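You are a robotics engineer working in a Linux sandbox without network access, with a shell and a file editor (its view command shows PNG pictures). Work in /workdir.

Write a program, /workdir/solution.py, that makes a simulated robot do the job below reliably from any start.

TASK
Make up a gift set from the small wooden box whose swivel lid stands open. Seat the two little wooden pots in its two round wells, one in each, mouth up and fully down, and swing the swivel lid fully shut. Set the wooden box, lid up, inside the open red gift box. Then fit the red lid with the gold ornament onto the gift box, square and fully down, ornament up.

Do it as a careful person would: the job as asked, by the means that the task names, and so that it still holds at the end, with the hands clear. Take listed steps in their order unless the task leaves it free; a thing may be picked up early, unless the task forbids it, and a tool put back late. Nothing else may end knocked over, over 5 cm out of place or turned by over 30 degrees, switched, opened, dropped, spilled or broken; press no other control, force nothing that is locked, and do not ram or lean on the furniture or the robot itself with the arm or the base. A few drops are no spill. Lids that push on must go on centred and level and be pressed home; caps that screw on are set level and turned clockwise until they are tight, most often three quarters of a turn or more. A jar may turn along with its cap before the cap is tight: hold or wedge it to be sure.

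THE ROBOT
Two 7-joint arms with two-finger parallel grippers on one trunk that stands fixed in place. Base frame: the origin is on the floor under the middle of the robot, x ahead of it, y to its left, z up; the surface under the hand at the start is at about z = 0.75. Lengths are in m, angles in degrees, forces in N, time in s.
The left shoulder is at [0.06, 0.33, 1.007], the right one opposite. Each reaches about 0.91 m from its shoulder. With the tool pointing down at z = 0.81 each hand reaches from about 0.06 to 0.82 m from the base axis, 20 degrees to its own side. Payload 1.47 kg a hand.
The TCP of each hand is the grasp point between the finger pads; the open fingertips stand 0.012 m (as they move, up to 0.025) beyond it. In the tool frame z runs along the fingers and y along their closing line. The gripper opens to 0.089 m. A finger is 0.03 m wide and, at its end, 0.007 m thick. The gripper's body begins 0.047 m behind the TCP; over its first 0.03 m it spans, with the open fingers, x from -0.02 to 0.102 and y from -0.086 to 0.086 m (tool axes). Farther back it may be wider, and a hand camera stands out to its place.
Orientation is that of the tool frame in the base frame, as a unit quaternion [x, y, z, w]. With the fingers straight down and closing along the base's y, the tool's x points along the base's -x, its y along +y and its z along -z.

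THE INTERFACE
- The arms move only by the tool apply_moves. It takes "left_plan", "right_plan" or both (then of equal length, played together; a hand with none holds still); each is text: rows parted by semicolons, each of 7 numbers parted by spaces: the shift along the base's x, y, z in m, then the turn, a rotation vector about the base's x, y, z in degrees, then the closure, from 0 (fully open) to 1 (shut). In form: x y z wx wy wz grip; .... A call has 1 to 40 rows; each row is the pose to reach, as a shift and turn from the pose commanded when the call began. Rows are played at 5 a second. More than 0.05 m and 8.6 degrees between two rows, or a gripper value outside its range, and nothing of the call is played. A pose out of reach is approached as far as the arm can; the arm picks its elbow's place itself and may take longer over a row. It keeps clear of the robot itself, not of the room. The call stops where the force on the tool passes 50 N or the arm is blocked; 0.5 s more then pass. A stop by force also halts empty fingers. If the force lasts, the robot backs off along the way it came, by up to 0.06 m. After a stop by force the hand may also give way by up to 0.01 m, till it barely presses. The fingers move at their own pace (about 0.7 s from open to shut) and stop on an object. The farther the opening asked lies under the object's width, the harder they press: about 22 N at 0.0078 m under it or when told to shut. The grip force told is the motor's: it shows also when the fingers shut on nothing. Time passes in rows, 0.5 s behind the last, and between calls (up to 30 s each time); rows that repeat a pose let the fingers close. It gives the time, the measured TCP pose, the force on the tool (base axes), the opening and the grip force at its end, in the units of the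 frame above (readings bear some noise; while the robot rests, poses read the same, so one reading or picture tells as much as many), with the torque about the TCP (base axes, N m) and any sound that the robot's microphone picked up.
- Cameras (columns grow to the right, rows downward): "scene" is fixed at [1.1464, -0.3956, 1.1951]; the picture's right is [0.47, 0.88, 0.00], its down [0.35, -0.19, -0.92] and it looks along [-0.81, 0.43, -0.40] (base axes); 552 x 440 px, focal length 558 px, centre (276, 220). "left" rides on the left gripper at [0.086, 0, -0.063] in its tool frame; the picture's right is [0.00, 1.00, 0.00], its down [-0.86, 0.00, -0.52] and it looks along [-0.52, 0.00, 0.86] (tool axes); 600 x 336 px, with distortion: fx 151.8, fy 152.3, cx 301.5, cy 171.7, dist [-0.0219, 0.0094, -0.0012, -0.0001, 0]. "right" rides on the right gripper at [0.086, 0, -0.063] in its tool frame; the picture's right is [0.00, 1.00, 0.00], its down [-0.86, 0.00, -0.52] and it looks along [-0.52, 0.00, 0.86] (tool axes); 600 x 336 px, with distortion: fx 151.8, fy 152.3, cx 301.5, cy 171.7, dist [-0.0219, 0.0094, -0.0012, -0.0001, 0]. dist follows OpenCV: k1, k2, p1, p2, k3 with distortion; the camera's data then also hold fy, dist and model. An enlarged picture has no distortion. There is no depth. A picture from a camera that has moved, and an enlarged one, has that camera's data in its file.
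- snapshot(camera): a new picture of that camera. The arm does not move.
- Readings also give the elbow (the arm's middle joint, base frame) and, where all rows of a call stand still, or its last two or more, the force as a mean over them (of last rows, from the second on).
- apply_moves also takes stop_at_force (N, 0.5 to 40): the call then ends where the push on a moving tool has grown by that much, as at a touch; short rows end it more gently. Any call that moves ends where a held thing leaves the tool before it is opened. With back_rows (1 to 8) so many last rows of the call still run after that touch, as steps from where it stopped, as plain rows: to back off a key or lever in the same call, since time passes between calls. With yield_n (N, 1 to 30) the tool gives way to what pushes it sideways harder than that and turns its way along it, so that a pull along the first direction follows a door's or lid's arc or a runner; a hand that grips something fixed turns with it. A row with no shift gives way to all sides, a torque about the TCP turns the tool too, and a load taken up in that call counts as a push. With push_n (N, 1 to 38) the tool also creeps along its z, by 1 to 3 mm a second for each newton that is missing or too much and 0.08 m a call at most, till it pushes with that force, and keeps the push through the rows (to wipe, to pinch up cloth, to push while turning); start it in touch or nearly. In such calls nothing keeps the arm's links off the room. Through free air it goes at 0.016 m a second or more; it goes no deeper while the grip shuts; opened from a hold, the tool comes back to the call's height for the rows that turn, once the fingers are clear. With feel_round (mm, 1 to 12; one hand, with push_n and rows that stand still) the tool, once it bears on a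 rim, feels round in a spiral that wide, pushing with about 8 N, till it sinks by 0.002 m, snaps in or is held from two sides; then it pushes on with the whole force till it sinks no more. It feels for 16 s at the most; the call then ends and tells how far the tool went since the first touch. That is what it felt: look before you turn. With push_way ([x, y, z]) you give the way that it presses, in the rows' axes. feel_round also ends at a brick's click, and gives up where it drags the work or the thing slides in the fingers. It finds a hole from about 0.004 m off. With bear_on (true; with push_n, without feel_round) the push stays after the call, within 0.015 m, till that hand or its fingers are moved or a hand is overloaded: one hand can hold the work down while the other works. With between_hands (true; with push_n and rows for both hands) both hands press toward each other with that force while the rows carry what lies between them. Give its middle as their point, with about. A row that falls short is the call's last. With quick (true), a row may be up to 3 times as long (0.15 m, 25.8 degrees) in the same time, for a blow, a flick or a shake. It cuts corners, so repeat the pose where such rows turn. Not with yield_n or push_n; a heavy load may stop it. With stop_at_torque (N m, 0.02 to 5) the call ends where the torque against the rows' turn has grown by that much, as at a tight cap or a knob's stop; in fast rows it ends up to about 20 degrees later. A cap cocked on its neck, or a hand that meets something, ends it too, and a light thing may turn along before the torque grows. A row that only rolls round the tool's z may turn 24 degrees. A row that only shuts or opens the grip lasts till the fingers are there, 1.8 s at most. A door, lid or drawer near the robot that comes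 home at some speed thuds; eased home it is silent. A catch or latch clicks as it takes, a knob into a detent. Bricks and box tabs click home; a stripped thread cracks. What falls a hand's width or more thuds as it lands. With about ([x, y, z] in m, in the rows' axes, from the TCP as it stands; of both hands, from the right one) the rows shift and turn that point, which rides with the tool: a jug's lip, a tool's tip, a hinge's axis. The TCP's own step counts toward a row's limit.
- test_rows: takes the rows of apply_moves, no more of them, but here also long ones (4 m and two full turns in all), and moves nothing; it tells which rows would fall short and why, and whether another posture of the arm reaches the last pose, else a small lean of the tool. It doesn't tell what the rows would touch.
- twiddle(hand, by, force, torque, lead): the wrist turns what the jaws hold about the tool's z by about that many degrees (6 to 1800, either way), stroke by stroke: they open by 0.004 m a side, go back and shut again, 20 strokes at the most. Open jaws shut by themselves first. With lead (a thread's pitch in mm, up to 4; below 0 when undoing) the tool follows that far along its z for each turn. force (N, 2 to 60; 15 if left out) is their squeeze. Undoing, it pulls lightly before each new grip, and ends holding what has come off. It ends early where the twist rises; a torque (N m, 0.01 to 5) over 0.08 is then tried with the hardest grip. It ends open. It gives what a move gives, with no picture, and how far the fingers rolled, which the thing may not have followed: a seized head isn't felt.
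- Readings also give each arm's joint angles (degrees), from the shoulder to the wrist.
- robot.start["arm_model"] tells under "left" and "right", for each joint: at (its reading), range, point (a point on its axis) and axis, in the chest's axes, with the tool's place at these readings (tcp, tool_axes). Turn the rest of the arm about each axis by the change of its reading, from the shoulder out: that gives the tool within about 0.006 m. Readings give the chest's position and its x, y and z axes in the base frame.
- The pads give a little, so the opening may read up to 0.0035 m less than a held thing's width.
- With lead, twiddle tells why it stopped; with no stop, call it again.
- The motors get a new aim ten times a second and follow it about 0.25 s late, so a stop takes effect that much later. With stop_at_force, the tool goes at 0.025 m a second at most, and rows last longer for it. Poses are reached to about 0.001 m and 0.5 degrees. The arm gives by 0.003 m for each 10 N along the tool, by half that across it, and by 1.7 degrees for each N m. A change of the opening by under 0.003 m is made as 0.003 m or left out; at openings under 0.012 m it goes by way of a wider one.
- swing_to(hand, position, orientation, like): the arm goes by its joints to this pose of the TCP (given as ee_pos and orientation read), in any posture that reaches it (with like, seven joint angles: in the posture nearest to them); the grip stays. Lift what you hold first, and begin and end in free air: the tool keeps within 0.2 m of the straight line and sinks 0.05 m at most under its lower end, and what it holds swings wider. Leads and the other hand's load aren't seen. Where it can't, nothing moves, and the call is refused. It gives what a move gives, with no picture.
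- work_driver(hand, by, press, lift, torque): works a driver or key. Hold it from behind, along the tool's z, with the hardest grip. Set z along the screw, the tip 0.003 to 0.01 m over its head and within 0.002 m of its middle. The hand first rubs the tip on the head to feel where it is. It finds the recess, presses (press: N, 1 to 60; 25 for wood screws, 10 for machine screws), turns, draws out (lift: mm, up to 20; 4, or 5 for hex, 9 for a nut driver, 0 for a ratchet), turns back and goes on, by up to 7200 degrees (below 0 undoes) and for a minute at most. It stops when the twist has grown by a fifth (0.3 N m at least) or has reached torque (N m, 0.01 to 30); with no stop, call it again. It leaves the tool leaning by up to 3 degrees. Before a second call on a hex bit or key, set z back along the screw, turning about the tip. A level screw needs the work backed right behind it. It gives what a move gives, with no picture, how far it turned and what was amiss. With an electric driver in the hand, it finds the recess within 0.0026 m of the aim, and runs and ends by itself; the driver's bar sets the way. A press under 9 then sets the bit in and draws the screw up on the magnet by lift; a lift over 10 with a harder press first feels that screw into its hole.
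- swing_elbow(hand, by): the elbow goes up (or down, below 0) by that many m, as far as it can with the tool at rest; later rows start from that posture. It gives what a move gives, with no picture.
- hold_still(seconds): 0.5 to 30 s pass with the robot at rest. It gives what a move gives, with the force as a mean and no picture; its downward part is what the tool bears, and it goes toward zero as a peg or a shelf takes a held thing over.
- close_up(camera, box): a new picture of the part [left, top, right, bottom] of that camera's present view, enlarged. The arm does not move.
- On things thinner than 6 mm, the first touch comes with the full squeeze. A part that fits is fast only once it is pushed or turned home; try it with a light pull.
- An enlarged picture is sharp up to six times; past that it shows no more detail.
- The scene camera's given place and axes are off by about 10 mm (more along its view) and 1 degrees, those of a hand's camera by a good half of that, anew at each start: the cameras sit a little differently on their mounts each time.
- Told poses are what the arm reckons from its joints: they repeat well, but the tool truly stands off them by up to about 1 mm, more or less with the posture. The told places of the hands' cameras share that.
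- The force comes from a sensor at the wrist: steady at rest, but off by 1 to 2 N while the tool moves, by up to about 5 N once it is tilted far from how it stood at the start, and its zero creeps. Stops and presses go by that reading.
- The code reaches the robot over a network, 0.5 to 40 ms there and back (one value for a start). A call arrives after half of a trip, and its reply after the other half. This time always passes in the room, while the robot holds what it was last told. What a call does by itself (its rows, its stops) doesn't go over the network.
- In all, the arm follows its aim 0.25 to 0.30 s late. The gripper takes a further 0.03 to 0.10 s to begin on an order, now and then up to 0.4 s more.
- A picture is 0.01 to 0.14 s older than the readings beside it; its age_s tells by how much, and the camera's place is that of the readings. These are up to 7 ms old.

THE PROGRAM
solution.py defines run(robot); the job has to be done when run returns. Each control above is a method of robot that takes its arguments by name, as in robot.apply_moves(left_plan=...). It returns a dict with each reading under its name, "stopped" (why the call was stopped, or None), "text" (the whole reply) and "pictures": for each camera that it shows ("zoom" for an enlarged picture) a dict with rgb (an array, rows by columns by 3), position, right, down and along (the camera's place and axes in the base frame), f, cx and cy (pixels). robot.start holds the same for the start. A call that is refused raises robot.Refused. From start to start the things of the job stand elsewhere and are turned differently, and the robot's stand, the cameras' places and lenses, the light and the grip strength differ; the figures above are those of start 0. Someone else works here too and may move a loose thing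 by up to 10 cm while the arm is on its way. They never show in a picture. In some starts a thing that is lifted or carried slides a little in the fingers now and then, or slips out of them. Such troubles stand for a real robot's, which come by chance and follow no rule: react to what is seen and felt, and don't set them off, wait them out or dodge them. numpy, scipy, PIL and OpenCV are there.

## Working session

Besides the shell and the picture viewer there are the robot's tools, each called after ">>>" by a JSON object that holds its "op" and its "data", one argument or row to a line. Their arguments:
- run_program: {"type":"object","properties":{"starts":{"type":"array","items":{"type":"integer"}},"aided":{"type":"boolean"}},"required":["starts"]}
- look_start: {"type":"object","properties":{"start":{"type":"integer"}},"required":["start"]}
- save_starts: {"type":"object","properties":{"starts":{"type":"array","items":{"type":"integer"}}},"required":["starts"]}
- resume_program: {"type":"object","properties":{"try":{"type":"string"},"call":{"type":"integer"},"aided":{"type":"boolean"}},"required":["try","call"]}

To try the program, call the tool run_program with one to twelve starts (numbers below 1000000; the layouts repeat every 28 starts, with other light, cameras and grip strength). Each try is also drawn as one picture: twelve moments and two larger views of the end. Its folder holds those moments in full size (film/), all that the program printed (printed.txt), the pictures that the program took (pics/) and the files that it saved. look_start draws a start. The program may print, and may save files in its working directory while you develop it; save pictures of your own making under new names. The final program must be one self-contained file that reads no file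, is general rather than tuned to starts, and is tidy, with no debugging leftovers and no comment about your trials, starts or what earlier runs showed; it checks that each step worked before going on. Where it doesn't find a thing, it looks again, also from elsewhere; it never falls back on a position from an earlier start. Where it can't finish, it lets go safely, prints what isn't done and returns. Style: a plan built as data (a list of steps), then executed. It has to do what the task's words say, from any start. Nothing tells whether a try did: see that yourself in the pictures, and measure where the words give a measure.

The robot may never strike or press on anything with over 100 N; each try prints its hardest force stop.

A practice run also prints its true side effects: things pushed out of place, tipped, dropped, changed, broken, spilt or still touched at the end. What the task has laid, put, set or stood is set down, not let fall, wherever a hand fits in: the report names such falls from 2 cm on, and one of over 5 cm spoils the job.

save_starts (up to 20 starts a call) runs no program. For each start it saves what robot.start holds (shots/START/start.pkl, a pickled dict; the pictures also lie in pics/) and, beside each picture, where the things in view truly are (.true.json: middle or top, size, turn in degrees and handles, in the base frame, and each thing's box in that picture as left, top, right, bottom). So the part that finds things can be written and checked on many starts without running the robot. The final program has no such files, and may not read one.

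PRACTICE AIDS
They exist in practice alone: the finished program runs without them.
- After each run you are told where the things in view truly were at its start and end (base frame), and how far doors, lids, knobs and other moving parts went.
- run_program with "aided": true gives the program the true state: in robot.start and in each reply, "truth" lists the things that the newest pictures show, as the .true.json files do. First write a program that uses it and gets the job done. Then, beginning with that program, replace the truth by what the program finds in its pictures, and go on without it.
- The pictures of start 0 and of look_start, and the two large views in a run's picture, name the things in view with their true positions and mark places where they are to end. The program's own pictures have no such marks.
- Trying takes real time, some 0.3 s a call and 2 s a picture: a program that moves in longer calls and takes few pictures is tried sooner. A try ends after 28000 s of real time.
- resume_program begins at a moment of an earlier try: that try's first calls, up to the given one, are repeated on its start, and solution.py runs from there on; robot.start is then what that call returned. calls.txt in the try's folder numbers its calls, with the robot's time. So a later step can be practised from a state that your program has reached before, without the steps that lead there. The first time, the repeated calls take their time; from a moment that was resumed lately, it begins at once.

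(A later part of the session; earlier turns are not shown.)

```bash
cd /workdir; cat dev/p3_search.py dev/p4_arm.py
```

```text
# ----------------------------------------------------------------- searching
WORK_AREA = np.array([[0.28, -0.40], [0.86, 0.62]])


def around(place, radius):
    return np.array([place[:2] - radius, place[:2] + radius])


def plan_view(view, area, height, pitch):
    """A grid on a level plane, the colours seen there and which of them are in sight."""
    x, y = np.meshgrid(*(np.arange(lo, hi, pitch) for lo, hi in area.T), indexing="ij")
    grid = np.stack([x, y, np.full_like(x, height)], -1)
    return grid, view.sample(view.project(grid)), view.shows(grid)


def sweep(view, area, height, tones, edges, yaws, count, pitch=0.002):
    """The places and yaws at which a flat outline best lies on the picture's edges."""
    grid, rgb, shown = plan_view(view, area, height, pitch)
    tone = cv2.GaussianBlur(rgb @ tones.sum(0).astype(np.float32), (0, 0), 0.7)
    fall = -np.array(np.gradient(tone))
    fall *= shown / (np.hypot(*fall) + 8)
    half = int(np.linalg.norm(edges[0], axis=1).max() / pitch) + 2
    best, best_yaw = np.full(tone.shape, -1.0), np.zeros(tone.shape)
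    for yaw in yaws:
        points, normals = (part @ about_z(yaw)[:2, :2].T for part in edges)
        kernel = np.zeros((2 * half + 1, 2 * half + 1, 2), np.float32)
        np.add.at(kernel, tuple(np.round(points / pitch).astype(int).T + half), normals)
        score = sum(cv2.filter2D(fall[i], -1, kernel[..., i], borderType=cv2.BORDER_CONSTANT)
                    for i in (0, 1)) / len(points)
        best_yaw[score > best] = yaw
        best = np.maximum(best, score)
    peaks = []
    while len(peaks) < count and best.max() > 0.1:
        cell = np.unravel_index(best.argmax(), best.shape)
        peaks.append((grid[cell], best_yaw[cell]))
        best[np.linalg.norm(grid - grid[cell], axis=-1) < 5 * pitch] = -1
    return peaks


def glance(view, shape, pose):
    """A quick measure of how well an outline lies on the picture's edges."""
    edge = shape.outline(pose, view.eye)
    inner, outer = (view.sample(view.project(edge.points + by * edge.outward * (1, 1, 0)))
                    for by in (-0.003, 0.003))
    fall = (inner - outer) @ shape.tones.sum(0)
    return float((edge.weight * fall / (np.abs(fall) + 20)).sum())


def merit(found):
    return found.count * found.share ** 2


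def red_share(view, points, screens=()):
    colours = view.colours(points, screens)
    return is_red(colours).mean() if len(colours) > 3 else np.nan


def looks_wooden(view, points, screens=()):
    colours = view.colours(points, screens)
    if len(colours) < 4:
        return False
    red, green, blue = np.median(colours, 0)
    return green > 60 and 0.85 * green < red < 1.45 * green and blue < 1.02 * green


def fit_red(view, shape, guess, reaches, screens=(), quarters=(0, 90), pinned=(0, 0, 0)):
    """The gift box or the red lid near a guess, or None; off the table it may be tilted."""
    free = [0, 1, 3] if guess[2] == TABLE + shape.size[2] else range(6)
    found = max((fit([view], shape, guess + (0, 0, 0, quarter, 0, 0), free, reach, screens, pinned)
                 for quarter, reach in product(quarters, reaches)), key=merit)
    return found if found.share > 0.8 and found.count >= 24 else None


def has_right_top(view, shape, pose, screens):
    """Tells the pale inside of the gift box from the red top of its lid."""
    block = shape.blocks(pose)[0]
    if shape is Cover:
        rings = np.vstack([circle(24) * 0.7, circle(24) * 0.9])
        return red_share(view, block.world((rings + UP) * block.half), screens) > 0.95
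    face = np.array(list(product(np.linspace(-0.9, 0.9, 9), np.linspace(-0.9, 0.9, 9), [1])))
    return red_share(view, block.world(face * block.half), screens) < 0.78


def search_red(view, shape, area, screens=(), lifts=(0.0,)):
    peaks = [peak for lift in lifts
             for peak in sweep(view, area, TABLE + shape.size[2] + lift, RED_TONES,
                               top_edges(shape.size), range(0, 180, 3), 8, pitch=0.004)]
    fits = [fit_red(view, shape, np.array([*place, yaw, 0, 0]), [0.010], screens)
            for place, yaw in peaks]
    fits = [found for found in fits if found and has_right_top(view, shape, found.pose, screens)]
    return max(fits, key=merit, default=None)


def case_shape(foot):
    return Case if foot == TABLE else BoxedCase


def fit_case(view, guess, reach, screens=(), free=(0, 1, 3, 4)):
    """The wooden box near a guess, or None."""
    shape = case_shape(guess[2])
    found = fit([view], shape, guess, free, reach, screens)
    if found.share > 0.55 and found.pose[4] < 5:
        # The lid alone looks much like the shut box, which may yet peep out at either end.
        lid = Case.blocks(found.pose)[1]
        guesses = []
        for half in (0, 180):
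            poses = [Case.under_lid(lid.centre, guess[2], yaw_of(lid.axes) + half, angle)
                     for angle in range(5, 136, 3)]
            guesses += [*poses[:5:2], max(poses[6:], key=partial(glance, view, shape))]
        ajar = max((fit([view], shape, pose, free, 0.005, screens) for pose in guesses), key=merit)
        if ajar.pose[4] > 3 and ajar.share > 0.9 and merit(ajar) > 0.97 * merit(found):
            found = ajar
    body, lid = Case.blocks(found.pose)
    ledges = np.array(list(product((-0.9, 0, 0.9), (-0.8, 0.8), [1])))
    tops = np.vstack([lid.world((circle(16) * 0.7 + UP) * lid.half),
                      body.world(ledges * body.half)])
    good = found.share > 0.66 and found.count >= 60 and -5 < found.pose[4] < 140
    return found if good and (found.count > 130 or looks_wooden(view, tops, screens)) else None


def search_case(view, area, screens=(), foot=TABLE):
    shape, ring = case_shape(foot), circle(40)[:, :2]
    points, normals = top_edges(CASE)
    body = (np.vstack([points, *(ring * WELL_RADIUS + (x, 0) for x in WELLS)]),
            np.vstack([normals, -ring, -ring]))
    yaws, angles, guesses = range(0, 180, 5), range(0, 136, 3), []
    for place, yaw in sweep(view, area, foot + CASE[2], shape.tones, body, yaws, 3):
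        guesses.append([np.array([*place[:2], foot, yaw + half, angle])
                        for half, angle in product((0, 180), angles)])
    for place, yaw in sweep(view, area, foot + CASE[2] + SWIVEL[2], shape.tones,
                            top_edges(SWIVEL), yaws, 3):
        guesses.append([Case.under_lid(place, foot, yaw + half, angle)
                        for half, angle in product((0, 180), angles)])
    # Each group begins with the lid shut, which leaves too little of the box to judge at a glance.
    fits = [fit_case(view, guess, 0.006, screens) for group in guesses
            for guess in (group[0], max(group, key=partial(glance, view, shape)))]
    return max(filter(None, fits), key=merit, default=None)


def shows_mouth(view, pot, screens=()):
    """Whether the pot is dark where this pose has its mouth."""
    inside, rim = (pot[:3] + (circle(16) * k * POT_MOUTH + UP * POT_HEIGHT / 2) @ Pot.axes(pot).T
                   for k in (0.7, 1.2))
    if pot[4] == 90:
        # On edge the bottom lies in shade too, but only the mouth has a sharp rim.
        inside, rim = (view.sample(view.project(points)).sum(1) for points in (inside, rim))
        return np.mean(inside < 0.69 * rim) > 0.15
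    body = pot[:3] + 0.75 * (Pot.outline(pot, view.eye).points - pot[:3])
    inside, body = (view.colours(points, screens).sum(1) for points in (inside, body))
    return min(len(inside), len(body)) > 4 and np.median(inside) < 0.87 * np.percentile(body, 80)


def fit_pot(view, place, foot, reach, screens=(), doubt=0.0):
    """A pot that stands near a place, whichever way up, or None; doubt admits poorer fits."""
    shape = Pot if foot < TABLE + 0.001 else WholePot
    for yaw, tilt in [(0, 0), *product(range(0, 360, 72), [90])]:
        found = fit([view], shape, Pot.standing(place, foot, yaw, tilt),
                    [0, 1, 3] if tilt == 90 else [0, 1], reach, screens)
        pot = found.pose
        body = pot[:3] + 0.75 * (Pot.outline(pot, view.eye).points - pot[:3])
        share, count = (0.85 - doubt, 30) if tilt else (0.7 - doubt, 14)
        if found.share > share and found.count >= count and looks_wooden(view, body, screens):
            if Pot.axes(pot)[:, 2] @ (view.eye - pot[:3]) < 0:
                pot = Pot.flipped(pot)
            return found._replace(pose=pot if shows_mouth(view, pot, screens) else Pot.flipped(pot))
    return None


def search_pots(view, area, screens=(), foot=TABLE, doubt=0.0):
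    ring = circle(48)[:, :2]
    belly, mouth = (ring * POT_RADIUS, ring), (ring * POT_MOUTH, -ring)
    on_edge = ring * (0.010, POT_RADIUS), ring
    peaks = (sweep(view, area, foot + POT_HEIGHT / 2, WOOD_TONES, belly, [0], 10)
             + sweep(view, area, foot + POT_RADIUS, WOOD_TONES, on_edge, range(0, 180, 45), 4)
             + sweep(view, area, foot + POT_HEIGHT, WOOD_TONES, mouth, [0], 6))
    fits = [fit_pot(view, place, foot, 0.005, screens, doubt) for place, _ in peaks]
    return sorted(filter(None, fits), key=merit, reverse=True)


def is_seated(view, case, index):
    """Whether a pot shows its mouth level, just as high as on the floor of this well."""
    well = Case.well(case, index)
    for nudge in [np.zeros(3), *0.002 * circle(4)]:
        found = fit([view], Mouth, Pot.standing(well + nudge, case[2] + WELL_FLOOR), [0, 1], 0.003)
        top = found.pose[:3] + UP * POT_HEIGHT / 2
        inside, rim = (view.colours(top + circle(24) * POT_MOUTH * k).sum(1) for k in (0.75, 1.2))
        if (found.share > 0.7 and distance(top, well) < WELL_RADIUS - POT_RADIUS + 0.0015
                and min(len(inside), len(rim)) > 4 and np.median(inside) < 0.9 * np.median(rim)):
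            return True
    return False


def table_limits(views):
    """The x of the table's pale front edge and of the foot of the stacked parcels."""
    area, pitch = np.array([[0.28, -0.45], [0.95, 0.25]]), 0.002
    plans = [plan_view(view, area, TABLE, pitch) for view in views]
    rgb, shown = (np.concatenate([plan[i] for plan in plans], 1) for i in (1, 2))
    x = plans[0][0][:, 0, 0]
    tone = rgb @ WOOD_TONES.sum(0)
    rise = np.clip(tone[3:] - tone[:-3], 0, 80) * shown[3:] * shown[:-3]
    blue = (is_blue(rgb) & shown).sum(1) > 0.04 / pitch
    front = x[1 + rise[x[3:] < 0.6].sum(1).argmax()]
    return front, x[blue & (x > front + 0.2)].min(initial=WORK_AREA[1, 0]) - 0.004


# ------------------------------------------------------------------ the arms
# What a hand holds: its name, its width between the pads, its cuboids in the tool frame.
Load = namedtuple("Load", "name width blocks")


class Arm:
    """One arm with its gripper and camera."""

    def __init__(self, robot, name):
        self.robot, self.name, self.side = robot, name, SIDE[name]
        self.mount, self.calibrated = np.zeros(6), False
        self.opening, self.parked, self.pressing = OPENING, False, False
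        self.load = self.taken_from = None
        self.read(robot.start)
        self.aim, self.aim_axes = self.position, self.axes

    def read(self, reply):
        self.position = np.array(reply[self.name + "_ee_pos"])
        self.axes = Rotation.from_quat(reply[self.name + "_orientation"]).as_matrix()
        self.width = reply[self.name + "_width"]
        self.joints = reply[self.name + "_joint angles"]

    @property
    def yaw(self):
        return yaw_of(self.aim_axes)

    def bearing(self, place):
        way = place[:2] - SHOULDER[self.name][:2]
        return np.degrees(np.arctan2(way[1], way[0]))

    def wrist(self, place, yaw):
        """The last joint's angle from 0 to 360, with the elbow up and the fingers down."""
        return (self.side * (yaw - self.bearing(place))) % 360

    def spare_reach(self, place):
        rise = place[2] + WRIST_UP - SHOULDER[self.name][2]
        return (np.sqrt(ARM_LENGTH ** 2 - rise ** 2) + WRIST_BACK
                - distance(place, SHOULDER[self.name]))

    def within_reach(self, place, spare=0.0):
        """The place, or the nearest one as high that the hand reaches."""
        short = min(self.spare_reach(place) - spare, 0)
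        return above(place[:2] + short * heading(self.bearing(place)), place[2])

    def reaches(self, place, yaw, lean=0.0):
        if lean:
            place = place - WRIST_UP * (downward(yaw, lean)[:, 2] + UP)
        return self.spare_reach(place) > 0 and 20 <= self.wrist(place, yaw) <= 340

    def play(self, poses, **options):
        """Plays tool poses as rows; tells whether they all ran without a stop."""
        pressed, self.pressing, self.parked = self.pressing, "push_n" in options, False
        for first in range(0, len(poses), 24):
            part = poses[first:first + 24]
            rows = [[*(position - self.aim), *turn_vector(axes @ self.aim_axes.T),
                     1 - self.opening / OPENING] for position, axes in part]
            plan = "; ".join(" ".join(f"{value:.5f}" for value in row) for row in rows)
            reply = self.robot.apply_moves(**{self.name + "_plan": plan}, **options)
            self.read(reply)
            # The arm scatters round its commanded pose, which is tracked by averaging.
            miss, twist = self.position - part[-1][0], turn_vector(self.axes @ part[-1][1].T)
            short = np.linalg.norm(miss) > 0.008 or np.linalg.norm(twist) > 3
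            gain = 1.0 if short or reply["stopped"] or np.linalg.norm(miss) > 0.0013 else 0.3
            self.aim, self.aim_axes = part[-1][0] + gain * miss, turn(gain * twist) @ part[-1][1]
            self.check_load(settle=bool(reply["stopped"]))
            if reply["stopped"]:
                return False
            if short and not (pressed or self.pressing):
                raise Trouble(f"the {self.name} hand fell short of its aim")
            self.pressing = self.pressing or (bool(options) and np.linalg.norm(miss) > 0.003)
        return True

    def check_load(self, settle):
        if self.load and settle:
            self.read(self.robot.hold_still(seconds=0.5))
        if self.load and self.width < self.load.width - 0.005:
            name, self.load = self.load.name, None
            raise Trouble(f"the {name} slipped out of the fingers")

    def line(self, position, axes, step):
        shift = position - self.aim
        twist = np.zeros(3) if axes is None else turn_vector(axes @ self.aim_axes.T)
        count = int(max(np.linalg.norm(shift) / step, np.linalg.norm(twist) / 6)) + 1
        return [(self.aim + t * shift, turn(t * twist) @ self.aim_axes)
                for t in np.arange(1, count + 1) / count]

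    def follow(self, poses):
        if not self.play(poses):
            raise Trouble(f"the {self.name} hand was stopped on its way")

    def move(self, position, axes=None, step=0.02):
        self.follow(self.line(position, axes, step))

    def feel(self, position, axes=None, step=0.004, force=4):
        """Moves gently towards a pose; tells whether a touch ended the move."""
        return not self.play(self.line(position, axes, step), stop_at_force=force)

    def rise(self, height):
        if self.aim[2] < height - 0.003:
            self.move(self.within_reach(above(self.aim, height)), step=0.012 if self.load else 0.02)

    def set_opening(self, opening):
        if opening != self.opening:
            self.opening = opening
            self.play([(self.aim, self.aim_axes)] * 2)

    def pinch(self, name, width):
        self.set_opening(width - 0.010)
        if abs(self.width - width) > 0.003:
            self.set_opening(min(max(self.width, width) + 0.010, OPENING))
            raise Trouble(f"the fingers did not close on the {name}")

    def pick_up(self, name, width, blocks):
        self.pinch(name, width)
        self.hold(name, width, blocks)
        self.taken_from = blocks[0].centre
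        height = max(self.carry_height(), self.aim[2] + 0.008)
        self.move(self.within_reach(above(self.aim, height)), downward(self.yaw), step=0.012)

    def hold(self, name, width, blocks):
        """Notes how a thing sits in the hand."""
        self.load = Load(name, width, [
            Block((b.centre - self.position) @ self.axes, self.axes.T @ b.axes, b.half)
            for b in blocks])

    def holds(self, name):
        return bool(self.load) and self.load.name == name

    def held(self):
        return [Block(self.position + self.axes @ b.centre, self.axes @ b.axes, b.half)
                for b in (self.load.blocks if self.load else [])]

    def carry_height(self):
        """The TCP's height at which the load clears the things, even if it sags in the fingers."""
        sag = 0.007 if self.holds(NAMES[Pot]) else 0.024
        return TABLE + GIFT[2] + sag + skin(self.load.blocks, 1.0)[:, 2].max()

    def pose_for(self, block):
        """The tool pose that brings the first cuboid of the load onto this one."""
        axes = block.axes @ self.load.blocks[0].axes.T
        return block.centre - axes @ self.load.blocks[0].centre, axes

    def release(self, by=0.010):
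        width, self.load = self.width, None
        self.set_opening(width + 0.0015)
        self.set_opening(width + by)

    def swing(self, place, wrist):
        """Goes by the joints to a high place, or as near as it reaches, with the elbow up."""
        for _ in range(4):
            with suppress(Trouble):  # At a joint's limit the hand rises only a part of the way.
                self.rise(HIGH)
        place, bearing = self.within_reach(place, 0.03), self.bearing(place)
        axes = downward(bearing + self.side * wrist)
        self.parked = False
        self.read(self.robot.swing_to(
            hand=self.name, position=place.tolist(),
            orientation=Rotation.from_matrix(axes).as_quat().tolist(),
            like=[float(-self.side * bearing), 15, 0, 100, 0, 60, float(wrist - 180)]))
        self.aim, self.aim_axes = self.position, self.axes

    def park(self):
        if not self.parked:
            self.swing((0.33, 0.52 * self.side, 1.02), 60)
            self.parked = True

    def view(self, picture):
        fingers = hand_blocks(self.position, self.axes, self.width)[:6]
        margin = 0.0015 if self.calibrated else 0.006
        return View(picture, self.mount, [block.grown(margin) for block in fingers])

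    def snapshot(self):
        return self.view(self.robot.snapshot(camera=self.name)["pictures"][self.name])

    def close_up(self, blocks, margin):
        """An enlarged picture that takes in these cuboids."""
        lens = self.robot.start["pictures"][self.name]
        began = Rotation.from_quat(self.robot.start[self.name + "_orientation"]).as_matrix()
        corners = (skin([block.grown(margin) for block in blocks], 1.0) - self.position) @ self.axes
        pixels = View(lens, self.mount).project(
            self.robot.start[self.name + "_ee_pos"] + corners @ began.T)
        size = np.array(lens["rgb"].shape[1::-1])
        low = np.clip(pixels.min(0), 0, size - 60)
        high = np.clip(pixels.max(0), low + 60, size)
        reply = self.robot.close_up(camera=self.name, box=[int(v) for v in (*low, *high)])
        return self.view(reply["pictures"]["zoom"])
```

```bash
cd /workdir; cat dev/p5_bench.py
```

```text
# ----------------------------------------------------------------- the bench
# Heights of the TCP at which the hand, or the hand with the red lid, clears the things,
# and at which it may swing by its joints.
CRUISE, COVER_CRUISE, HIGH = TABLE + 0.095, TABLE + 0.128, TABLE + 0.17


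class Bench:
    """The two arms and what has been seen of the table."""

    def __init__(self, robot):
        self.robot = robot
        self.left, self.right = Arm(robot, "left"), Arm(robot, "right")
        self.front, self.back = WORK_AREA[:, 0]
        self.gift = self.cover = self.case = None
        self.pots, self.seated = [], set()
        self.case_set_down = self.sought_under_lid = False

    def take_arm(self, name, swapped=False):
        """The arm of that name, or its fellow if swapped, with the other one out of its way."""
        arm, other = (self.left, self.right)[::-SIDE[name] if swapped else SIDE[name]]
        other.park()
        return arm

    def has_pot(self, index):
        return index in self.seated

    def lacks_pot(self):
        return len(self.pots) + len(self.seated) < 2

    def is_shut(self):
        return self.case[4] < 3

    def is_packed(self):
        return self.case_set_down and self.case[2] == TABLE + GIFT_FLOOR

    def is_covered(self):
        return (self.cover is not None and distance(self.cover, self.gift) < 0.02
                and abs(self.cover[2] - TABLE - GIFT[2] - COVER_SHEET) < 0.0025)

    def gift_walls(self):
        gift = Gift.blocks(self.gift)[0]
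        walls = []
        for axis, side in product((0, 1), (1, -1)):
            inset = np.eye(3)[axis] * (gift.half[axis] - GIFT_WALL / 2)
            walls.append(Block(gift.world(side * inset), gift.axes, gift.half - inset))
        return walls

    def obstacles(self, *without):
        """The cuboids of the stock and of each thing whose pose is not among those given."""
        blocks = [Block(np.array([self.back + 0.3, 0, TABLE]), np.eye(3),
                        np.array([0.3, 2.0, STOCK_HEIGHT]))]
        things = [(Gift, self.gift), (Cover, self.cover), (Case, self.case)]
        for shape, pose in things + [(Pot, pot) for pot in self.pots]:
            if pose is not None and not any(pose is other for other in without):
                blocks += self.gift_walls() if shape is Gift else shape.blocks(pose)
        return blocks

    def screens(self, arm, *without):
        return [block.grown(0.002) for block in self.obstacles(*without)[1:] + arm.held()]

    def in_gift(self, place):
        return Gift.blocks(self.gift)[0].gap(above(place, TABLE + GIFT[2] / 2)) < 0

    def travel(self, arm, position, yaw, opening=None):
        """Goes over the things to a pose, within the wrist's range and clear of the stock."""
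        arm.rise(min(position[2], COVER_CRUISE))
        arm.opening = arm.opening if opening is None else opening
        start, start_yaw = arm.aim, arm.yaw
        roll = arm.wrist(position, yaw) - (arm.joints[6] + 180)
        expected = arm.bearing(position) - arm.bearing(start) + arm.side * roll
        spin = expected + wrap(yaw - start_yaw - expected)
        lean = turn_vector(arm.aim_axes @ downward(start_yaw).T)
        body = np.vstack([hand_skin(arm.opening), *(
            block.skin(0.05) for block in (arm.load.blocks if arm.load else []))])

        def pose(t):
            return (start + t * (position - start),
                    turn((1 - t) * lean) @ downward(start_yaw + t * spin))

        def extent(place, axes):
            points = place + body @ axes.T
            return (points[:, 0] - np.maximum(points[:, 2] - TABLE - STOCK_HEIGHT, 0)).max()

        limit = max(self.back - 0.012, extent(*pose(0)), extent(*pose(1)))
        count = int(max(np.linalg.norm(position - start) / 0.03, abs(spin) / 7.2,
                        np.linalg.norm(lean) / 2)) + 1
        poses = [pose(t) for t in np.arange(1, count + 1) / count]
        arm.follow([(place - (max(extent(place, axes) - limit, 0), 0, 0), axes)
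                    for place, axes in poses])

    def lookouts(self, arm):
        """Places and wrist angles to look at the table from, in rounds."""
        rows = {"right": (0.06, -0.18, -0.42), "left": (0.06, 0.32)}[arm.name]
        near = max(self.front, 0.37)
        for x, z, yaw, shift in ((0.11, 0.97, 0, 0), (0.22, 0.93, 100, 0.07),
                                 (0.06, 0.92, 60, -0.07)):
            places = [np.array([near + x, y + shift, z]) for y in rows]
            yield [(place, np.clip(wrap(arm.wrist(place, arm.side * yaw)), 20, 180))
                   for place in places]

    def overviews(self, arm):
        """Yields a growing list of wide pictures, each time with some from new places."""
        views = []
        for lookouts in self.lookouts(arm):
            for place, wrist in lookouts:
                arm.swing(place, wrist)
                arm.set_opening(OPENING)
                views.append(arm.snapshot())
            yield views

    def look_at_case(self, arm, view=None, free=(0, 1, 3, 4)):
        """Measures the wooden box anew, seeking it nearby if it has been moved."""
        screens = self.screens(arm, self.case)
        view = view or arm.close_up(Case.blocks(self.case), 0.015)
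        found = (fit_case(view, self.case, 0.007, screens, free)
                 or search_case(arm.snapshot(), around(self.case, 0.22), screens, self.case[2]))
        self.case = pose_found(Case, found)

    def look_at_gift(self, arm, view=None):
        self.gift = self.look_at_red(arm, Gift, self.gift, view)

    def look_at_cover(self, arm):
        self.cover = self.look_at_red(arm, Cover, self.cover)

    def look_at_red(self, arm, shape, pose, view=None):
        """Measures a red thing anew, seeking it nearby unless the lid blocks the camera."""
        screens = self.screens(arm, pose)
        view = view or arm.close_up(shape.blocks(pose), 0.015)
        if arm.holds(NAMES[Cover]):
            return pose_found(shape, fit_red(view, shape, pose, (0.004, 0.010), screens, [0]))
        return pose_found(shape, fit_red(view, shape, pose, (0.004, 0.014), screens)
                          or search_red(arm.snapshot(), shape, around(pose, 0.25), screens))

    def look_at_pot(self, arm):
        """Measures the first loose pot anew, seeking it nearby if it has been moved."""
        pot = self.pots[0]
        screens, foot = self.screens(arm, pot), Pot.foot(pot)
        found = (fit_pot(arm.close_up(Pot.blocks(pot), 0.02), pot, foot, 0.007, screens)
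                 or next(iter(search_pots(arm.snapshot(), around(pot, 0.14), screens, foot)), None))
        self.pots[0] = pose_found(Pot, found)


def pose_found(shape, found):
    if not found:
        raise Trouble(f"the {NAMES[shape]} is not where it was")
    return found.pose


def best_of(views, search):
    """The pose of the best find in several pictures; one seen from nearby counts more."""
    finds = [(view, search(view)) for view in views]
    rated = [(merit(found) / np.linalg.norm(found.pose[:3] - view.eye), found.pose)
             for view, found in finds if found]
    return max(rated, key=lambda pair: pair[0], default=(0, None))[1]


# ------------------------------------------------------------------ planning
class Station(namedtuple("Station", "place yaw lean", defaults=(0.0,))):
    """A pose of the tool. A way to do something is a list of stations."""

    @property
    def axes(self):
        return downward(self.yaw, self.lean)

    @classmethod
    def of(cls, position, axes):
        return cls(position, yaw_of(axes), np.degrees(np.arcsin(axes[2, 0])))


GAPE = 0.014        # how much wider than a thing the fingers are on their way down to it
LEAST_ROOM, AMPLE_ROOM = 0.003, 0.012
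NEAREST_LEAN = 0.31  # with more reach to spare than this, the wrist cannot lean the hand back


def best_way(arm, options, opening, obstacles, near_wrist=None):
    """Among (way, cost) options, a roomy way that turns the wrist little, or None."""
    near_wrist = arm.joints[6] + 180 if near_wrist is None else near_wrist
    ranked = sorted((cost + abs(arm.wrist(way[0].place, way[0].yaw) - near_wrist) / 360, i)
                    for i, (way, cost) in enumerate(options)
                    if all(arm.reaches(above(place, CRUISE), yaw, lean)
                           for place, yaw, lean in way))
    best, lowest = None, np.inf
    for cost, i in ranked:
        if cost >= lowest:
            break
        way = options[i][0]
        room = clearance(np.vstack([stop.place + hand_skin(opening) @ stop.axes.T for stop in way]),
                         obstacles)
        cost += 2 * max(1 - room / AMPLE_ROOM, 0)
        if room > LEAST_ROOM and cost < lowest:
            best, lowest = way, cost
    return best


def way_over(bench, arm, pose):
    """A hover over a thing or just before it, lined up with it if that can be."""
    place = arm.within_reach(np.array([min(pose[0], bench.back - 0.10), pose[1], CRUISE]), 0.002)
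    options = [([Station(place, pose[3] + twist)], abs(wrap(twist, 180)) / 30)
               for twist in range(0, 360, 15)]
    return best_way(arm, options, OPENING, bench.obstacles())


def pot_width(pot):
    """A pot is gripped across its belly, or by its flat faces if it stands on edge."""
    return POT_HEIGHT if pot[4] == 90 else 2 * POT_RADIUS


def way_to_pot(arm, pot, obstacles, near_wrist=None):
    """A grip just under a pot's middle, from where it can be lifted straight up."""
    if clearance(skin(Pot.blocks(pot)) + UP * 0.02, obstacles) < LEAST_ROOM:
        return None
    place = pot[:3] + UP * (fingertip(pot_width(pot)) - 0.0045)
    yaws = pot[3] + np.array([90, 270]) if pot[4] == 90 else range(0, 360, 10)
    options = [([Station(place + about_z(yaw) @ (aside, 0, 0), yaw)], 400 * abs(aside))
               for yaw, aside in product(yaws, (0, -0.005, 0.005))]
    return best_way(arm, options, pot_width(pot) + GAPE, obstacles, near_wrist)


def way_to_topple(arm, pot, obstacles):
    """A push with the shut fingers on the mouth's side of a pot that stands on edge."""
    height = Pot.foot(pot) + 0.022 + fingertip(0)
    places = [above(pot[:2] + offset * heading(pot[3]), height) for offset in (0.032, 0.0)]
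    return best_way(arm, [([Station(place, pot[3] + half) for place in places], 0)
                          for half in (0, 180)], 0.0, obstacles)


def corner_grip(place, yaw, lean, width=2 * POT_RADIUS):
    """The station at which the lower corners of the leaning fingers hold a thing at that place."""
    corner = np.array([-0.009, 0, fingertip(width) - 0.0035])
    return Station(place - downward(yaw, lean) @ corner, yaw, lean)


def way_to_upend(arm, pot, obstacles):
    """A grip with the leaning fingers, and a quarter turn onto the pot's edge."""
    options = [([corner_grip(above(pot, Pot.foot(pot) + height), yaw, lean)
                 for height, lean in ((POT_HEIGHT / 2, 58), (0.03, 58), (0.03, 28), (0.03, -2),
                                      (0.03, -32), (POT_RADIUS, -32))], 0)
               for yaw in arm.bearing(pot) + np.arange(135, 226, 15)]
    mid_reach = 0.14 < arm.spare_reach(above(pot, CRUISE)) < NEAREST_LEAN
    return best_way(arm, options, 2 * POT_RADIUS + GAPE, obstacles, 180) if mid_reach else None


def way_to_well(arm, case, index, obstacles):
    """The fingers just over the box's top on either side of a well."""
    place = Case.well(case, index) + UP * (0.001 + fingertip(2 * POT_RADIUS))
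    aside = arm.load.blocks[0].centre * (1, 0, 0) if arm.holds(NAMES[Pot]) else np.zeros(3)
    options = [([Station(place - downward(case[3] + twist) @ aside, case[3] + twist)],
                abs(wrap(twist, 180)) / 300) for twist in range(0, 360, 10)]
    return best_way(arm, options, 0.040, obstacles + Case.blocks(case)[1:])


def way_to_case(arm, case, obstacles, near_wrist=None):
    """A grip across the wooden box, near its middle."""
    height = case[2] + 0.009 + fingertip(CASE[1])
    options = [([Station(above(case[:2] + along * heading(case[3]), height), case[3] + half)],
                30 * abs(along)) for along, half in product((0, -0.01, 0.01, 0.02), (0, 180))]
    lid = Case.blocks(case)[1:] if case[4] > 5 else []
    return best_way(arm, options, CASE[1] + GAPE, obstacles + lid, near_wrist)


def way_to_shut(arm, case, obstacles):
    """A grip across the swivel lid, just over the box's top, and its arc to past the stop."""
    angles = np.linspace(case[4], -7, int(abs(case[4]) / 7) + 3)
    swept = [Case.blocks(np.array([*case[:4], angle]))[1] for angle in angles]
    if clearance(skin(swept), obstacles) < LEAST_ROOM:
        return None
    pin = above(Case.pin(case), case[2] + CASE[2] + 0.003 + fingertip(SWIVEL[1]))
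    options = [([Station(pin + about_z(yaw) @ (lever, -PIN[1], 0), yaw + half)
                 for yaw in case[3] + angles], 30 * abs(lever - 0.035))
               for lever, half in product((0.035, 0.025, 0.05), (0, 180))]
    return best_way(arm, options, SWIVEL[1] + GAPE, obstacles)


def way_to_stand(arm, block, obstacles):
    """The pose in which the hand lets go of its load with its first cuboid on this one."""
    way = [Station.of(*arm.pose_for(block))]
    return best_way(arm, [(way, 0)], arm.load.width + GAPE, obstacles)


def way_into_gift(bench, arm):
    """Where the held wooden box goes: square in the gift box, as near its middle as can be."""
    gift, walls, options = Gift.blocks(bench.gift)[0], bench.gift_walls(), []
    ticks = np.arange(-0.024, 0.025, 0.004)
    for dx, dy, twist in product(ticks, ticks, (0, 90, 180, 270)):
        centre = above(gift.world((dx, dy, 0)), TABLE + GIFT_FLOOR + CASE[2] / 2)
        body = Block(centre, about_z(bench.gift[3] + twist), CASE / 2)
        if clearance(body.skin(1.0), walls) > 0.006:
            options.append(([Station.of(*arm.pose_for(body))], 20 * np.hypot(dx, dy)))
    return best_way(arm, options, CASE[1] + 0.010, bench.obstacles(bench.case))


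def covering_yaw(arm, gift):
    """The tool's yaw over the gift box: lined up with it, the camera towards the other arm."""
    return 90 * arm.side + wrap(gift[3] - 90 * arm.side, 90)


def way_to_cover(bench, arm):
    """A grip on the ornament's knob, leaning as the lid does."""
    normal, final_yaw = Cover.blocks(bench.cover)[0].axes[:, 2], covering_yaw(arm, bench.gift)
    options = []
    for half, twist in product((0, 180), range(-30, 31, 15)):
        yaw = bench.cover[3] + final_yaw - bench.gift[3] + half + twist
        ahead, across, _ = normal @ about_z(yaw)
        place = bench.cover[:3] + normal * (0.002 + fingertip(KNOB_WIDTH) + 0.026 * abs(across))
        options.append(([Station(place, yaw, np.degrees(np.arcsin(ahead)))], abs(twist) / 30))
    return best_way(arm, options, KNOB_WIDTH + GAPE, bench.obstacles(bench.cover),
                    arm.wrist(bench.gift, final_yaw))


def is_workable(bench, arm, case, margin=0.0):
    """Whether all that is left to do with the wooden box can be done where it stands."""
    others, fixed = ([block.grown(margin) for block in bench.obstacles(bench.case, *pots)]
                     for pots in ([], bench.pots))

    def ways():
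        for pot in bench.pots:
            if way_to_pot(arm, pot, fixed[:1]):
                yield way_to_pot(arm, pot, fixed[:1] + [b.grown(margin) for b in Case.blocks(case)])
        for index in {0, 1} - bench.seated:
            yield way_to_well(arm, case, index, others)
        # The box may turn along a little as its lid is swung shut.
        for twist in (0, -case[4] / 10):
            centre = Case.pin(case) - about_z(case[3] + twist)[:2, :2] @ PIN
            yield way_to_case(arm, np.array([*centre, case[2], case[3] + twist, 0]), fixed)
        yield way_to_shut(arm, case, fixed)

    return all(ways())


def free_places(bench, shape, pose, twists=(0,)):
    """Yields poses on the table with room all round for a thing, the nearest first."""
    obstacles = bench.obstacles(pose) + Gift.blocks(bench.gift)
    ticks = np.arange(-0.30, 0.301, 0.02)
    shifts = sorted(product(ticks, ticks, twists),
                    key=lambda s: np.hypot(*s[:2]) + abs(s[2]) / 1500)
    for dx, dy, twist in shifts:
        spot = pose + np.array([dx, dy, 0, twist, 0, 0])[:len(pose)]
        blocks = shape.blocks(spot)
        on_table = (skin(blocks[:1], 1.0)[:, 0].min() > bench.front + 0.01
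                    and -0.55 < spot[1] < max(pose[1], 0.3) + 0.001)
        if on_table and clearance(skin(blocks), obstacles) > AMPLE_ROOM:
            yield spot


def way_to_draw(bench, arm, shape, pose, width):
    """A leaning grip of that width, or with none a press from above, and a pull into the open."""
    obstacles, body = bench.obstacles(pose), skin(shape.blocks(pose))
    top = above(pose, body[np.linalg.norm(body[:, :2] - pose[:2], axis=1) < 0.009, 2].max())
    postures = [(yaw, 0) for yaw in range(0, 360, 30) if not width]
    if arm.spare_reach(above(pose, CRUISE)) < NEAREST_LEAN:
        yaws = pose[3] + np.array([0, 180]) if width == CASE[1] else range(0, 360, 10)
        postures += [(yaw, lean) for yaw, lean in product(yaws, (25, 40, 58))
                     if abs(arm.wrist(pose, yaw) - 180) < 33]

    def station(shift, yaw, lean):
        if width:
            return corner_grip(shape.blocks(pose)[0].centre + shift, yaw, lean, width)
        tip = downward(yaw, lean) @ (-0.015 * bool(lean), 0, fingertip(0))
        return Station(top + shift - tip, yaw, lean)

    def is_open(spot):
        path = np.vstack([body + t * (spot - pose)[:3] for t in np.linspace(0.2, 1, 5)])
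        return (spot[0] < bench.back - 0.125 and arm.spare_reach(above(spot, COVER_CRUISE)) > 0.03
                and distance(spot, pose) > 0.03 and clearance(path, obstacles) > -0.002
                and clearance(path[-len(body):], obstacles) > 0.025)

    for spot in islice(filter(is_open, free_places(bench, shape, pose)), 12):
        shift, lift = (spot - pose)[:3], UP * 0.005
        shifts = 0, lift, shift / 2 + lift, shift + lift, shift
        options = [([station(by, yaw, lean) for by in shifts], lean / 100)
                   for yaw, lean in postures]
        way = best_way(arm, options, width + GAPE if width else 0.0, obstacles, 180)
        if way:
            return way
    return None
```

```bash
cd /workdir; sed -n 1,300p dev/p6_task.py
```

```text
# ------------------------------------------------------------------ handling
def approach(bench, arm, plan, look, opening=None, height=CRUISE):
    """Hovers over the start of a way, looking and planning anew until its thing stays put."""
    def hover(way):
        if not way:
            raise NoWay(f"the {arm.name} hand cannot get there")
        place = above(way[0].place, arm.carry_height() if arm.load else height)
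        bench.travel(arm, place, way[0].yaw, opening)

    hover(plan())
    for _ in range(4):
        look(arm)
        way = plan()
        stayed = way and distance(way[0].place, arm.aim) < 0.012
        if not stayed or abs(wrap(way[0].yaw - arm.yaw)) > 16:
            hover(way)
        if stayed:
            return way
    raise Trouble("the thing does not stay put")


def descend(arm, station):
    if distance(station.place, arm.aim) > 0.002 or abs(wrap(station.yaw - arm.yaw)) > 2:
        arm.move(above(station.place, arm.aim[2]), station.axes)
    if arm.feel(station.place, station.axes) and arm.position[2] > station.place[2] + 0.002:
        raise Trouble("the fingers met something on their way down")


def lean_in(bench, arm, station, opening):
    """Leans the hand as at a station, clear of the stock, and brings it over that station."""
    arm.swing(np.array([min(station.place[0], bench.back - 0.13), station.place[1], HIGH]), 180)
    bench.travel(arm, above(arm.aim, CRUISE), station.yaw, opening)
    arm.move(arm.aim, station.axes)
    arm.move(above(station.place, CRUISE), station.axes)


def straighten_up(arm):
    """Ends a lean, and brings back the elbow that has swung aside for it."""
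    arm.swing(above(arm.aim, HIGH), 180)


def take_along(bench, arm, way, name, width):
    """Takes a thing along a way with the leaning fingers."""
    lean_in(bench, arm, way[0], width + GAPE)
    descend(arm, way[0])
    arm.pinch(name, width)
    try:
        for station in way[1:-1]:
            arm.move(station.place, station.axes, step=0.01)
        arm.feel(way[-1].place - UP * 0.003, step=0.002, force=3)
    finally:
        arm.release()
    straighten_up(arm)


def drag(bench, arm, way):
    """Slides a thing along a way under the shut fingertips; the arm's give sets the pressure."""
    lean_in(bench, arm, way[0], 0.0)
    if not arm.feel(way[0].place - UP * 0.016, step=0.003, force=3):
        raise Trouble("there is nothing under the fingers")
    depths = [0.004, *[0.008] * 21, 0.004, 0]
    shares = np.clip(np.linspace(-0.1, 1.1, len(depths)), 0, 1)
    arm.follow([(arm.aim + share * (way[-1].place - way[0].place) - UP * depth, arm.aim_axes)
                for share, depth in zip(shares, depths)])
    straighten_up(arm)


def draw_out(bench, arm, shape):
    """Brings a thing that cannot be lifted where it stands into the open."""
    pose = bench.pots[0] if shape is Pot else bench.case if shape is Case else bench.cover
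    for width in {Pot: [2 * POT_RADIUS], Case: [CASE[1], 0], Cover: [0]}[shape]:
        way = way_to_draw(bench, arm, shape, pose, width)
        if way:
            break
    else:
        raise NoWay(f"the {arm.name} hand cannot get at the {NAMES[shape]}")
    if width:
        take_along(bench, arm, way, NAMES[shape], width)
    else:
        drag(bench, arm, way)
    pose[:2] += (way[-1].place - way[0].place)[:2]


def reach_for(bench, arm, shape, *approach_with):
    """Approaches a thing in order to grip it, drawing it out first if there is no way to it."""
    for _ in range(2):
        try:
            return approach(bench, arm, *approach_with)
        except NoWay:
            draw_out(bench, arm, shape)
    return approach(bench, arm, *approach_with)


def stand_load(arm, station):
    """Lowers what is held onto a station and lets go; tells whether it got down there."""
    arm.move(above(station.place, arm.aim[2]), station.axes)
    if not arm.feel(station.place + UP * 0.008):
        arm.feel(station.place - UP * 0.006, step=0.0015, force=3)
    if 0.003 < arm.position[2] - station.place[2] < 0.034:
        # What has tipped in the fingers comes level as it is pressed on.
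        arm.feel(station.place - UP * 0.003, step=0.002, force=9)
    if arm.position[2] > station.place[2] + 0.016:
        return False
    arm.release()
    arm.rise(CRUISE)
    return True


def put_aside(bench, arm, suits=lambda spot: True):
    """Stands what the hand holds on a free place that suits, near where it came from."""
    held, origin = arm.held()[0], arm.taken_from[:2]
    if arm.holds(NAMES[Pot]):
        tilt = 90 - 90 * round(held.axes[2, 2])
        shape, pose = Pot, Pot.standing(origin, TABLE, yaw_of(held.axes), tilt)
    elif arm.holds(NAMES[Case]):
        shape, pose = Case, np.array([*origin, TABLE, yaw_of(held.axes), bench.case[4]])
        bench.case = pose
    else:
        shape, pose = Cover, np.array([*origin, TABLE + COVER[2], yaw_of(held.axes), 0, 0])
    taken = []
    for spot in free_places(bench, shape, pose, (0, -30, 30, -60, 60)):
        way = way_to_stand(arm, shape.blocks(spot)[0], bench.obstacles(pose))
        if way and all(distance(spot, other) > 0.08 for other in taken) and suits(spot):
            bench.travel(arm, above(way[0].place, arm.carry_height()), way[0].yaw)
            if stand_load(arm, way[0]):
                return spot
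            taken.append(spot)
        if len(taken) == 3:
            break
    raise Trouble(f"there is no free place for the {arm.load.name}")


def let_go(bench, arm):
    """Lowers what the hand holds onto whatever is under it."""
    for _ in range(5):
        with suppress(Trouble):
            arm.feel(above(arm.aim, TABLE))
            break
    arm.release()


def hand_over(bench, arm):
    """Stands what the hand holds where the other hand reaches it too."""
    put_aside(bench, arm, lambda spot: all(
        other.spare_reach(above(spot, COVER_CRUISE)) > 0.02 for other in (bench.left, bench.right)))


# ------------------------------------------------------------------- surveys
def calibrate(bench, arm):
    """Finds how the camera sits on the hand from views of the gift box from several sides."""
    for overviews in bench.overviews(arm):
        # Until the mount is known, the box may seem to float or lean.
        gift = best_of(overviews, lambda view: search_red(view, Gift, WORK_AREA, lifts=(0.002,)))
        if gift is None:
            continue
        views = []
        for dx, dy, height, wrist in ((-0.03, 0.07, 0.19, 200), (-0.07, 0.0, 0.17, 145),
                                      (0.0, 0.05, 0.20, 85), (0.02, -0.04, 0.18, 60),
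                                      (-0.03, 0.0, 0.15, 25)):
            arm.swing(above(gift[:2] + (dx, dy * arm.side), TABLE + height), wrist)
            views.append(arm.close_up(Gift.blocks(gift), 0.03))
        guesses = [np.array([*gift[:2], TABLE + GIFT[2], gift[3] + quarter, 0, 0])
                   for quarter in (0, 90)]
        found = max((fit(views, Gift, guess, [0, 1, 3], 0.024, calibrate=True)
                     for guess in guesses), key=merit)
        if found.share > 0.8:
            bench.gift, arm.mount, arm.calibrated = found.pose, found.mount, True
            return
    raise Trouble("the gift box is not to be made out")


def survey_wooden_things(bench, arm):
    """Looks over the table for the boxes and the pots that are still loose."""
    handled, lid, filled = bench.case is not None, None, 0
    for views in bench.overviews(arm):
        bench.front, bench.back = table_limits(views)
        gift, bench.cover = (best_of(views, lambda view: search_red(view, shape, WORK_AREA))
                             for shape in (Gift, Cover))
        if gift is None:
            continue
        bench.gift, bench.pots = gift, []
        table = np.array([[bench.front - 0.09, -0.70], [bench.back + 0.03, 0.35]])
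        floors = [(views, table, TABLE)]
        if handled:
            arm.swing(above(gift, HIGH), 25)
            inside = arm.close_up(Gift.blocks(gift), 0.01)
            floors.append(([inside], around(gift, 0.11), TABLE + GIFT_FLOOR))
        case = find_case(bench, arm, floors)
        if case is None:
            continue
        bench.case = case
        if handled:
            filled = inspect_case(bench, arm)
        lid = Case.blocks(bench.case)[1]
        for floor in floors + [(views, around(lid.centre, 0.07), lid.world(UP * lid.half)[2])]:
            if bench.lacks_pot():
                gather_pots(bench, arm, *floor)
        if not bench.lacks_pot():
            return
    if filled > len(bench.seated):
        raise Trouble("a pot lies askew or mouth down in its well")
    if lid is None or bench.sought_under_lid:
        raise Trouble("the gift box, the wooden box or a pot is nowhere to be seen")
    # The one place out of sight is under the open lid; a pot there gets the box moved aside.
    bench.pots.insert(0, Pot.standing(lid.centre, TABLE))
    bench.sought_under_lid = True


def find_case(bench, arm, floors):
    screens = bench.screens(arm, bench.case)
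    for views, area, foot in floors[::-1]:
        case = best_of(views, lambda view: search_case(view, area, screens, foot))
        if case is not None and bench.in_gift(case) == (foot > TABLE):
            return case
    return None


def gather_pots(bench, arm, views, area, foot):
    """Notes the pots that the views show; a doubtful one is looked at from above first."""
    def is_new(pot):
        return (bench.front < pot[0] < bench.back and Case.blocks(bench.case)[0].gap(pot[:3]) > 0
                and bench.in_gift(pot) == (foot == TABLE + GIFT_FLOOR)
                and all(distance(pot, other) > 1.5 * POT_RADIUS for other in bench.pots + refuted))

    finds = [(merit(found) / np.linalg.norm(found.pose[:3] - view.eye), found)
             for view in views for found in search_pots(view, area, bench.screens(arm), foot, 0.2)]
    refuted = []
    for _, found in sorted(finds, key=lambda pair: -pair[0]):
        if not bench.lacks_pot() or len(refuted) > 3 or not is_new(found.pose):
            continue
        sure = [found]
        if found.share < 0.87 or found.count < 36:
            x, y = found.pose[:2]
            arm.swing(np.array([min(x + 0.04, bench.back - 0.08), y, HIGH]), 25)
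            sure = search_pots(arm.close_up(Pot.blocks(found.pose), 0.03), around(found.pose, 0.05),
                               bench.screens(arm), foot)
        if sure and is_new(sure[0].pose):
            bench.pots.append(sure[0].pose)
        else:
            refuted.append(found.pose)


def survey_red_things(bench, arm):
    """Looks for the gift box and for its lid, which may lie on the rim and hide it."""
    for views in bench.overviews(arm):
        gift, cover = (best_of(views, lambda view: search_red(view, shape, WORK_AREA))
                       for shape in (Gift, Cover))
        if gift is None or cover is None or distance(gift, cover) < GIFT[1]:
            gift = bench.gift
            cover = best_of(views, lambda view: search_red(view, Cover, around(gift, 0.28),
                                                           lifts=(0.005, 0.02, 0.04)))
        if cover is not None:
            bench.gift, bench.cover = gift, cover
            return
    raise Trouble("the red lid is nowhere to be seen")


# ------------------------------------------------------------------ the pots
def pick_pot(bench, arm, near_wrist=None):
    def plan():
        return way_to_pot(arm, bench.pots[0], bench.obstacles(bench.pots[0]), near_wrist)

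    tilt = bench.pots[0][4]
    way = reach_for(bench, arm, Pot, plan, bench.look_at_pot, pot_width(bench.pots[0]) + GAPE)
    if bench.pots[0][4] != tilt:
        return
    descend(arm, way[0])
    pot = bench.pots.pop(0)
    arm.pick_up(NAMES[Pot], pot_width(pot), Pot.blocks(pot))


def turn_pot_over(bench, arm):
    """Turns a fallen pot by a quarter: from its mouth onto its edge, or from there upright."""
    def toppled(pot):
        return Pot.standing(pot[:2] - 0.024 * heading(pot[3]), Pot.foot(pot))

    def plan(pot):
        obstacles = bench.obstacles(pot)
        if pot[4] == 180:
            return way_to_upend(arm, pot, obstacles)
        roomy = (toppled(pot)[0] > bench.front + 0.03
                 and clearance(skin(Pot.blocks(toppled(pot))), obstacles) > 0)
        return way_to_topple(arm, pot, obstacles) if roomy else None

    approach(bench, arm, lambda: way_over(bench, arm, bench.pots[0]), bench.look_at_pot, OPENING)
    bench.look_at_pot(arm)
    pot = bench.pots[0]
    if pot[4] == 0:
        return
    way = plan(pot)
    if not way:
        pick_pot(bench, arm)
        if arm.load:
            bench.pots.insert(0, put_aside(bench, arm, plan))
    elif pot[4] == 90:
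        topple(bench, arm, way)
        bench.pots[0] = toppled(pot)
    else:
        take_along(bench, arm, way, NAMES[Pot], 2 * POT_RADIUS)
        bench.pots[0] = Pot.standing(pot, Pot.foot(pot), way[0].yaw, 90)
```

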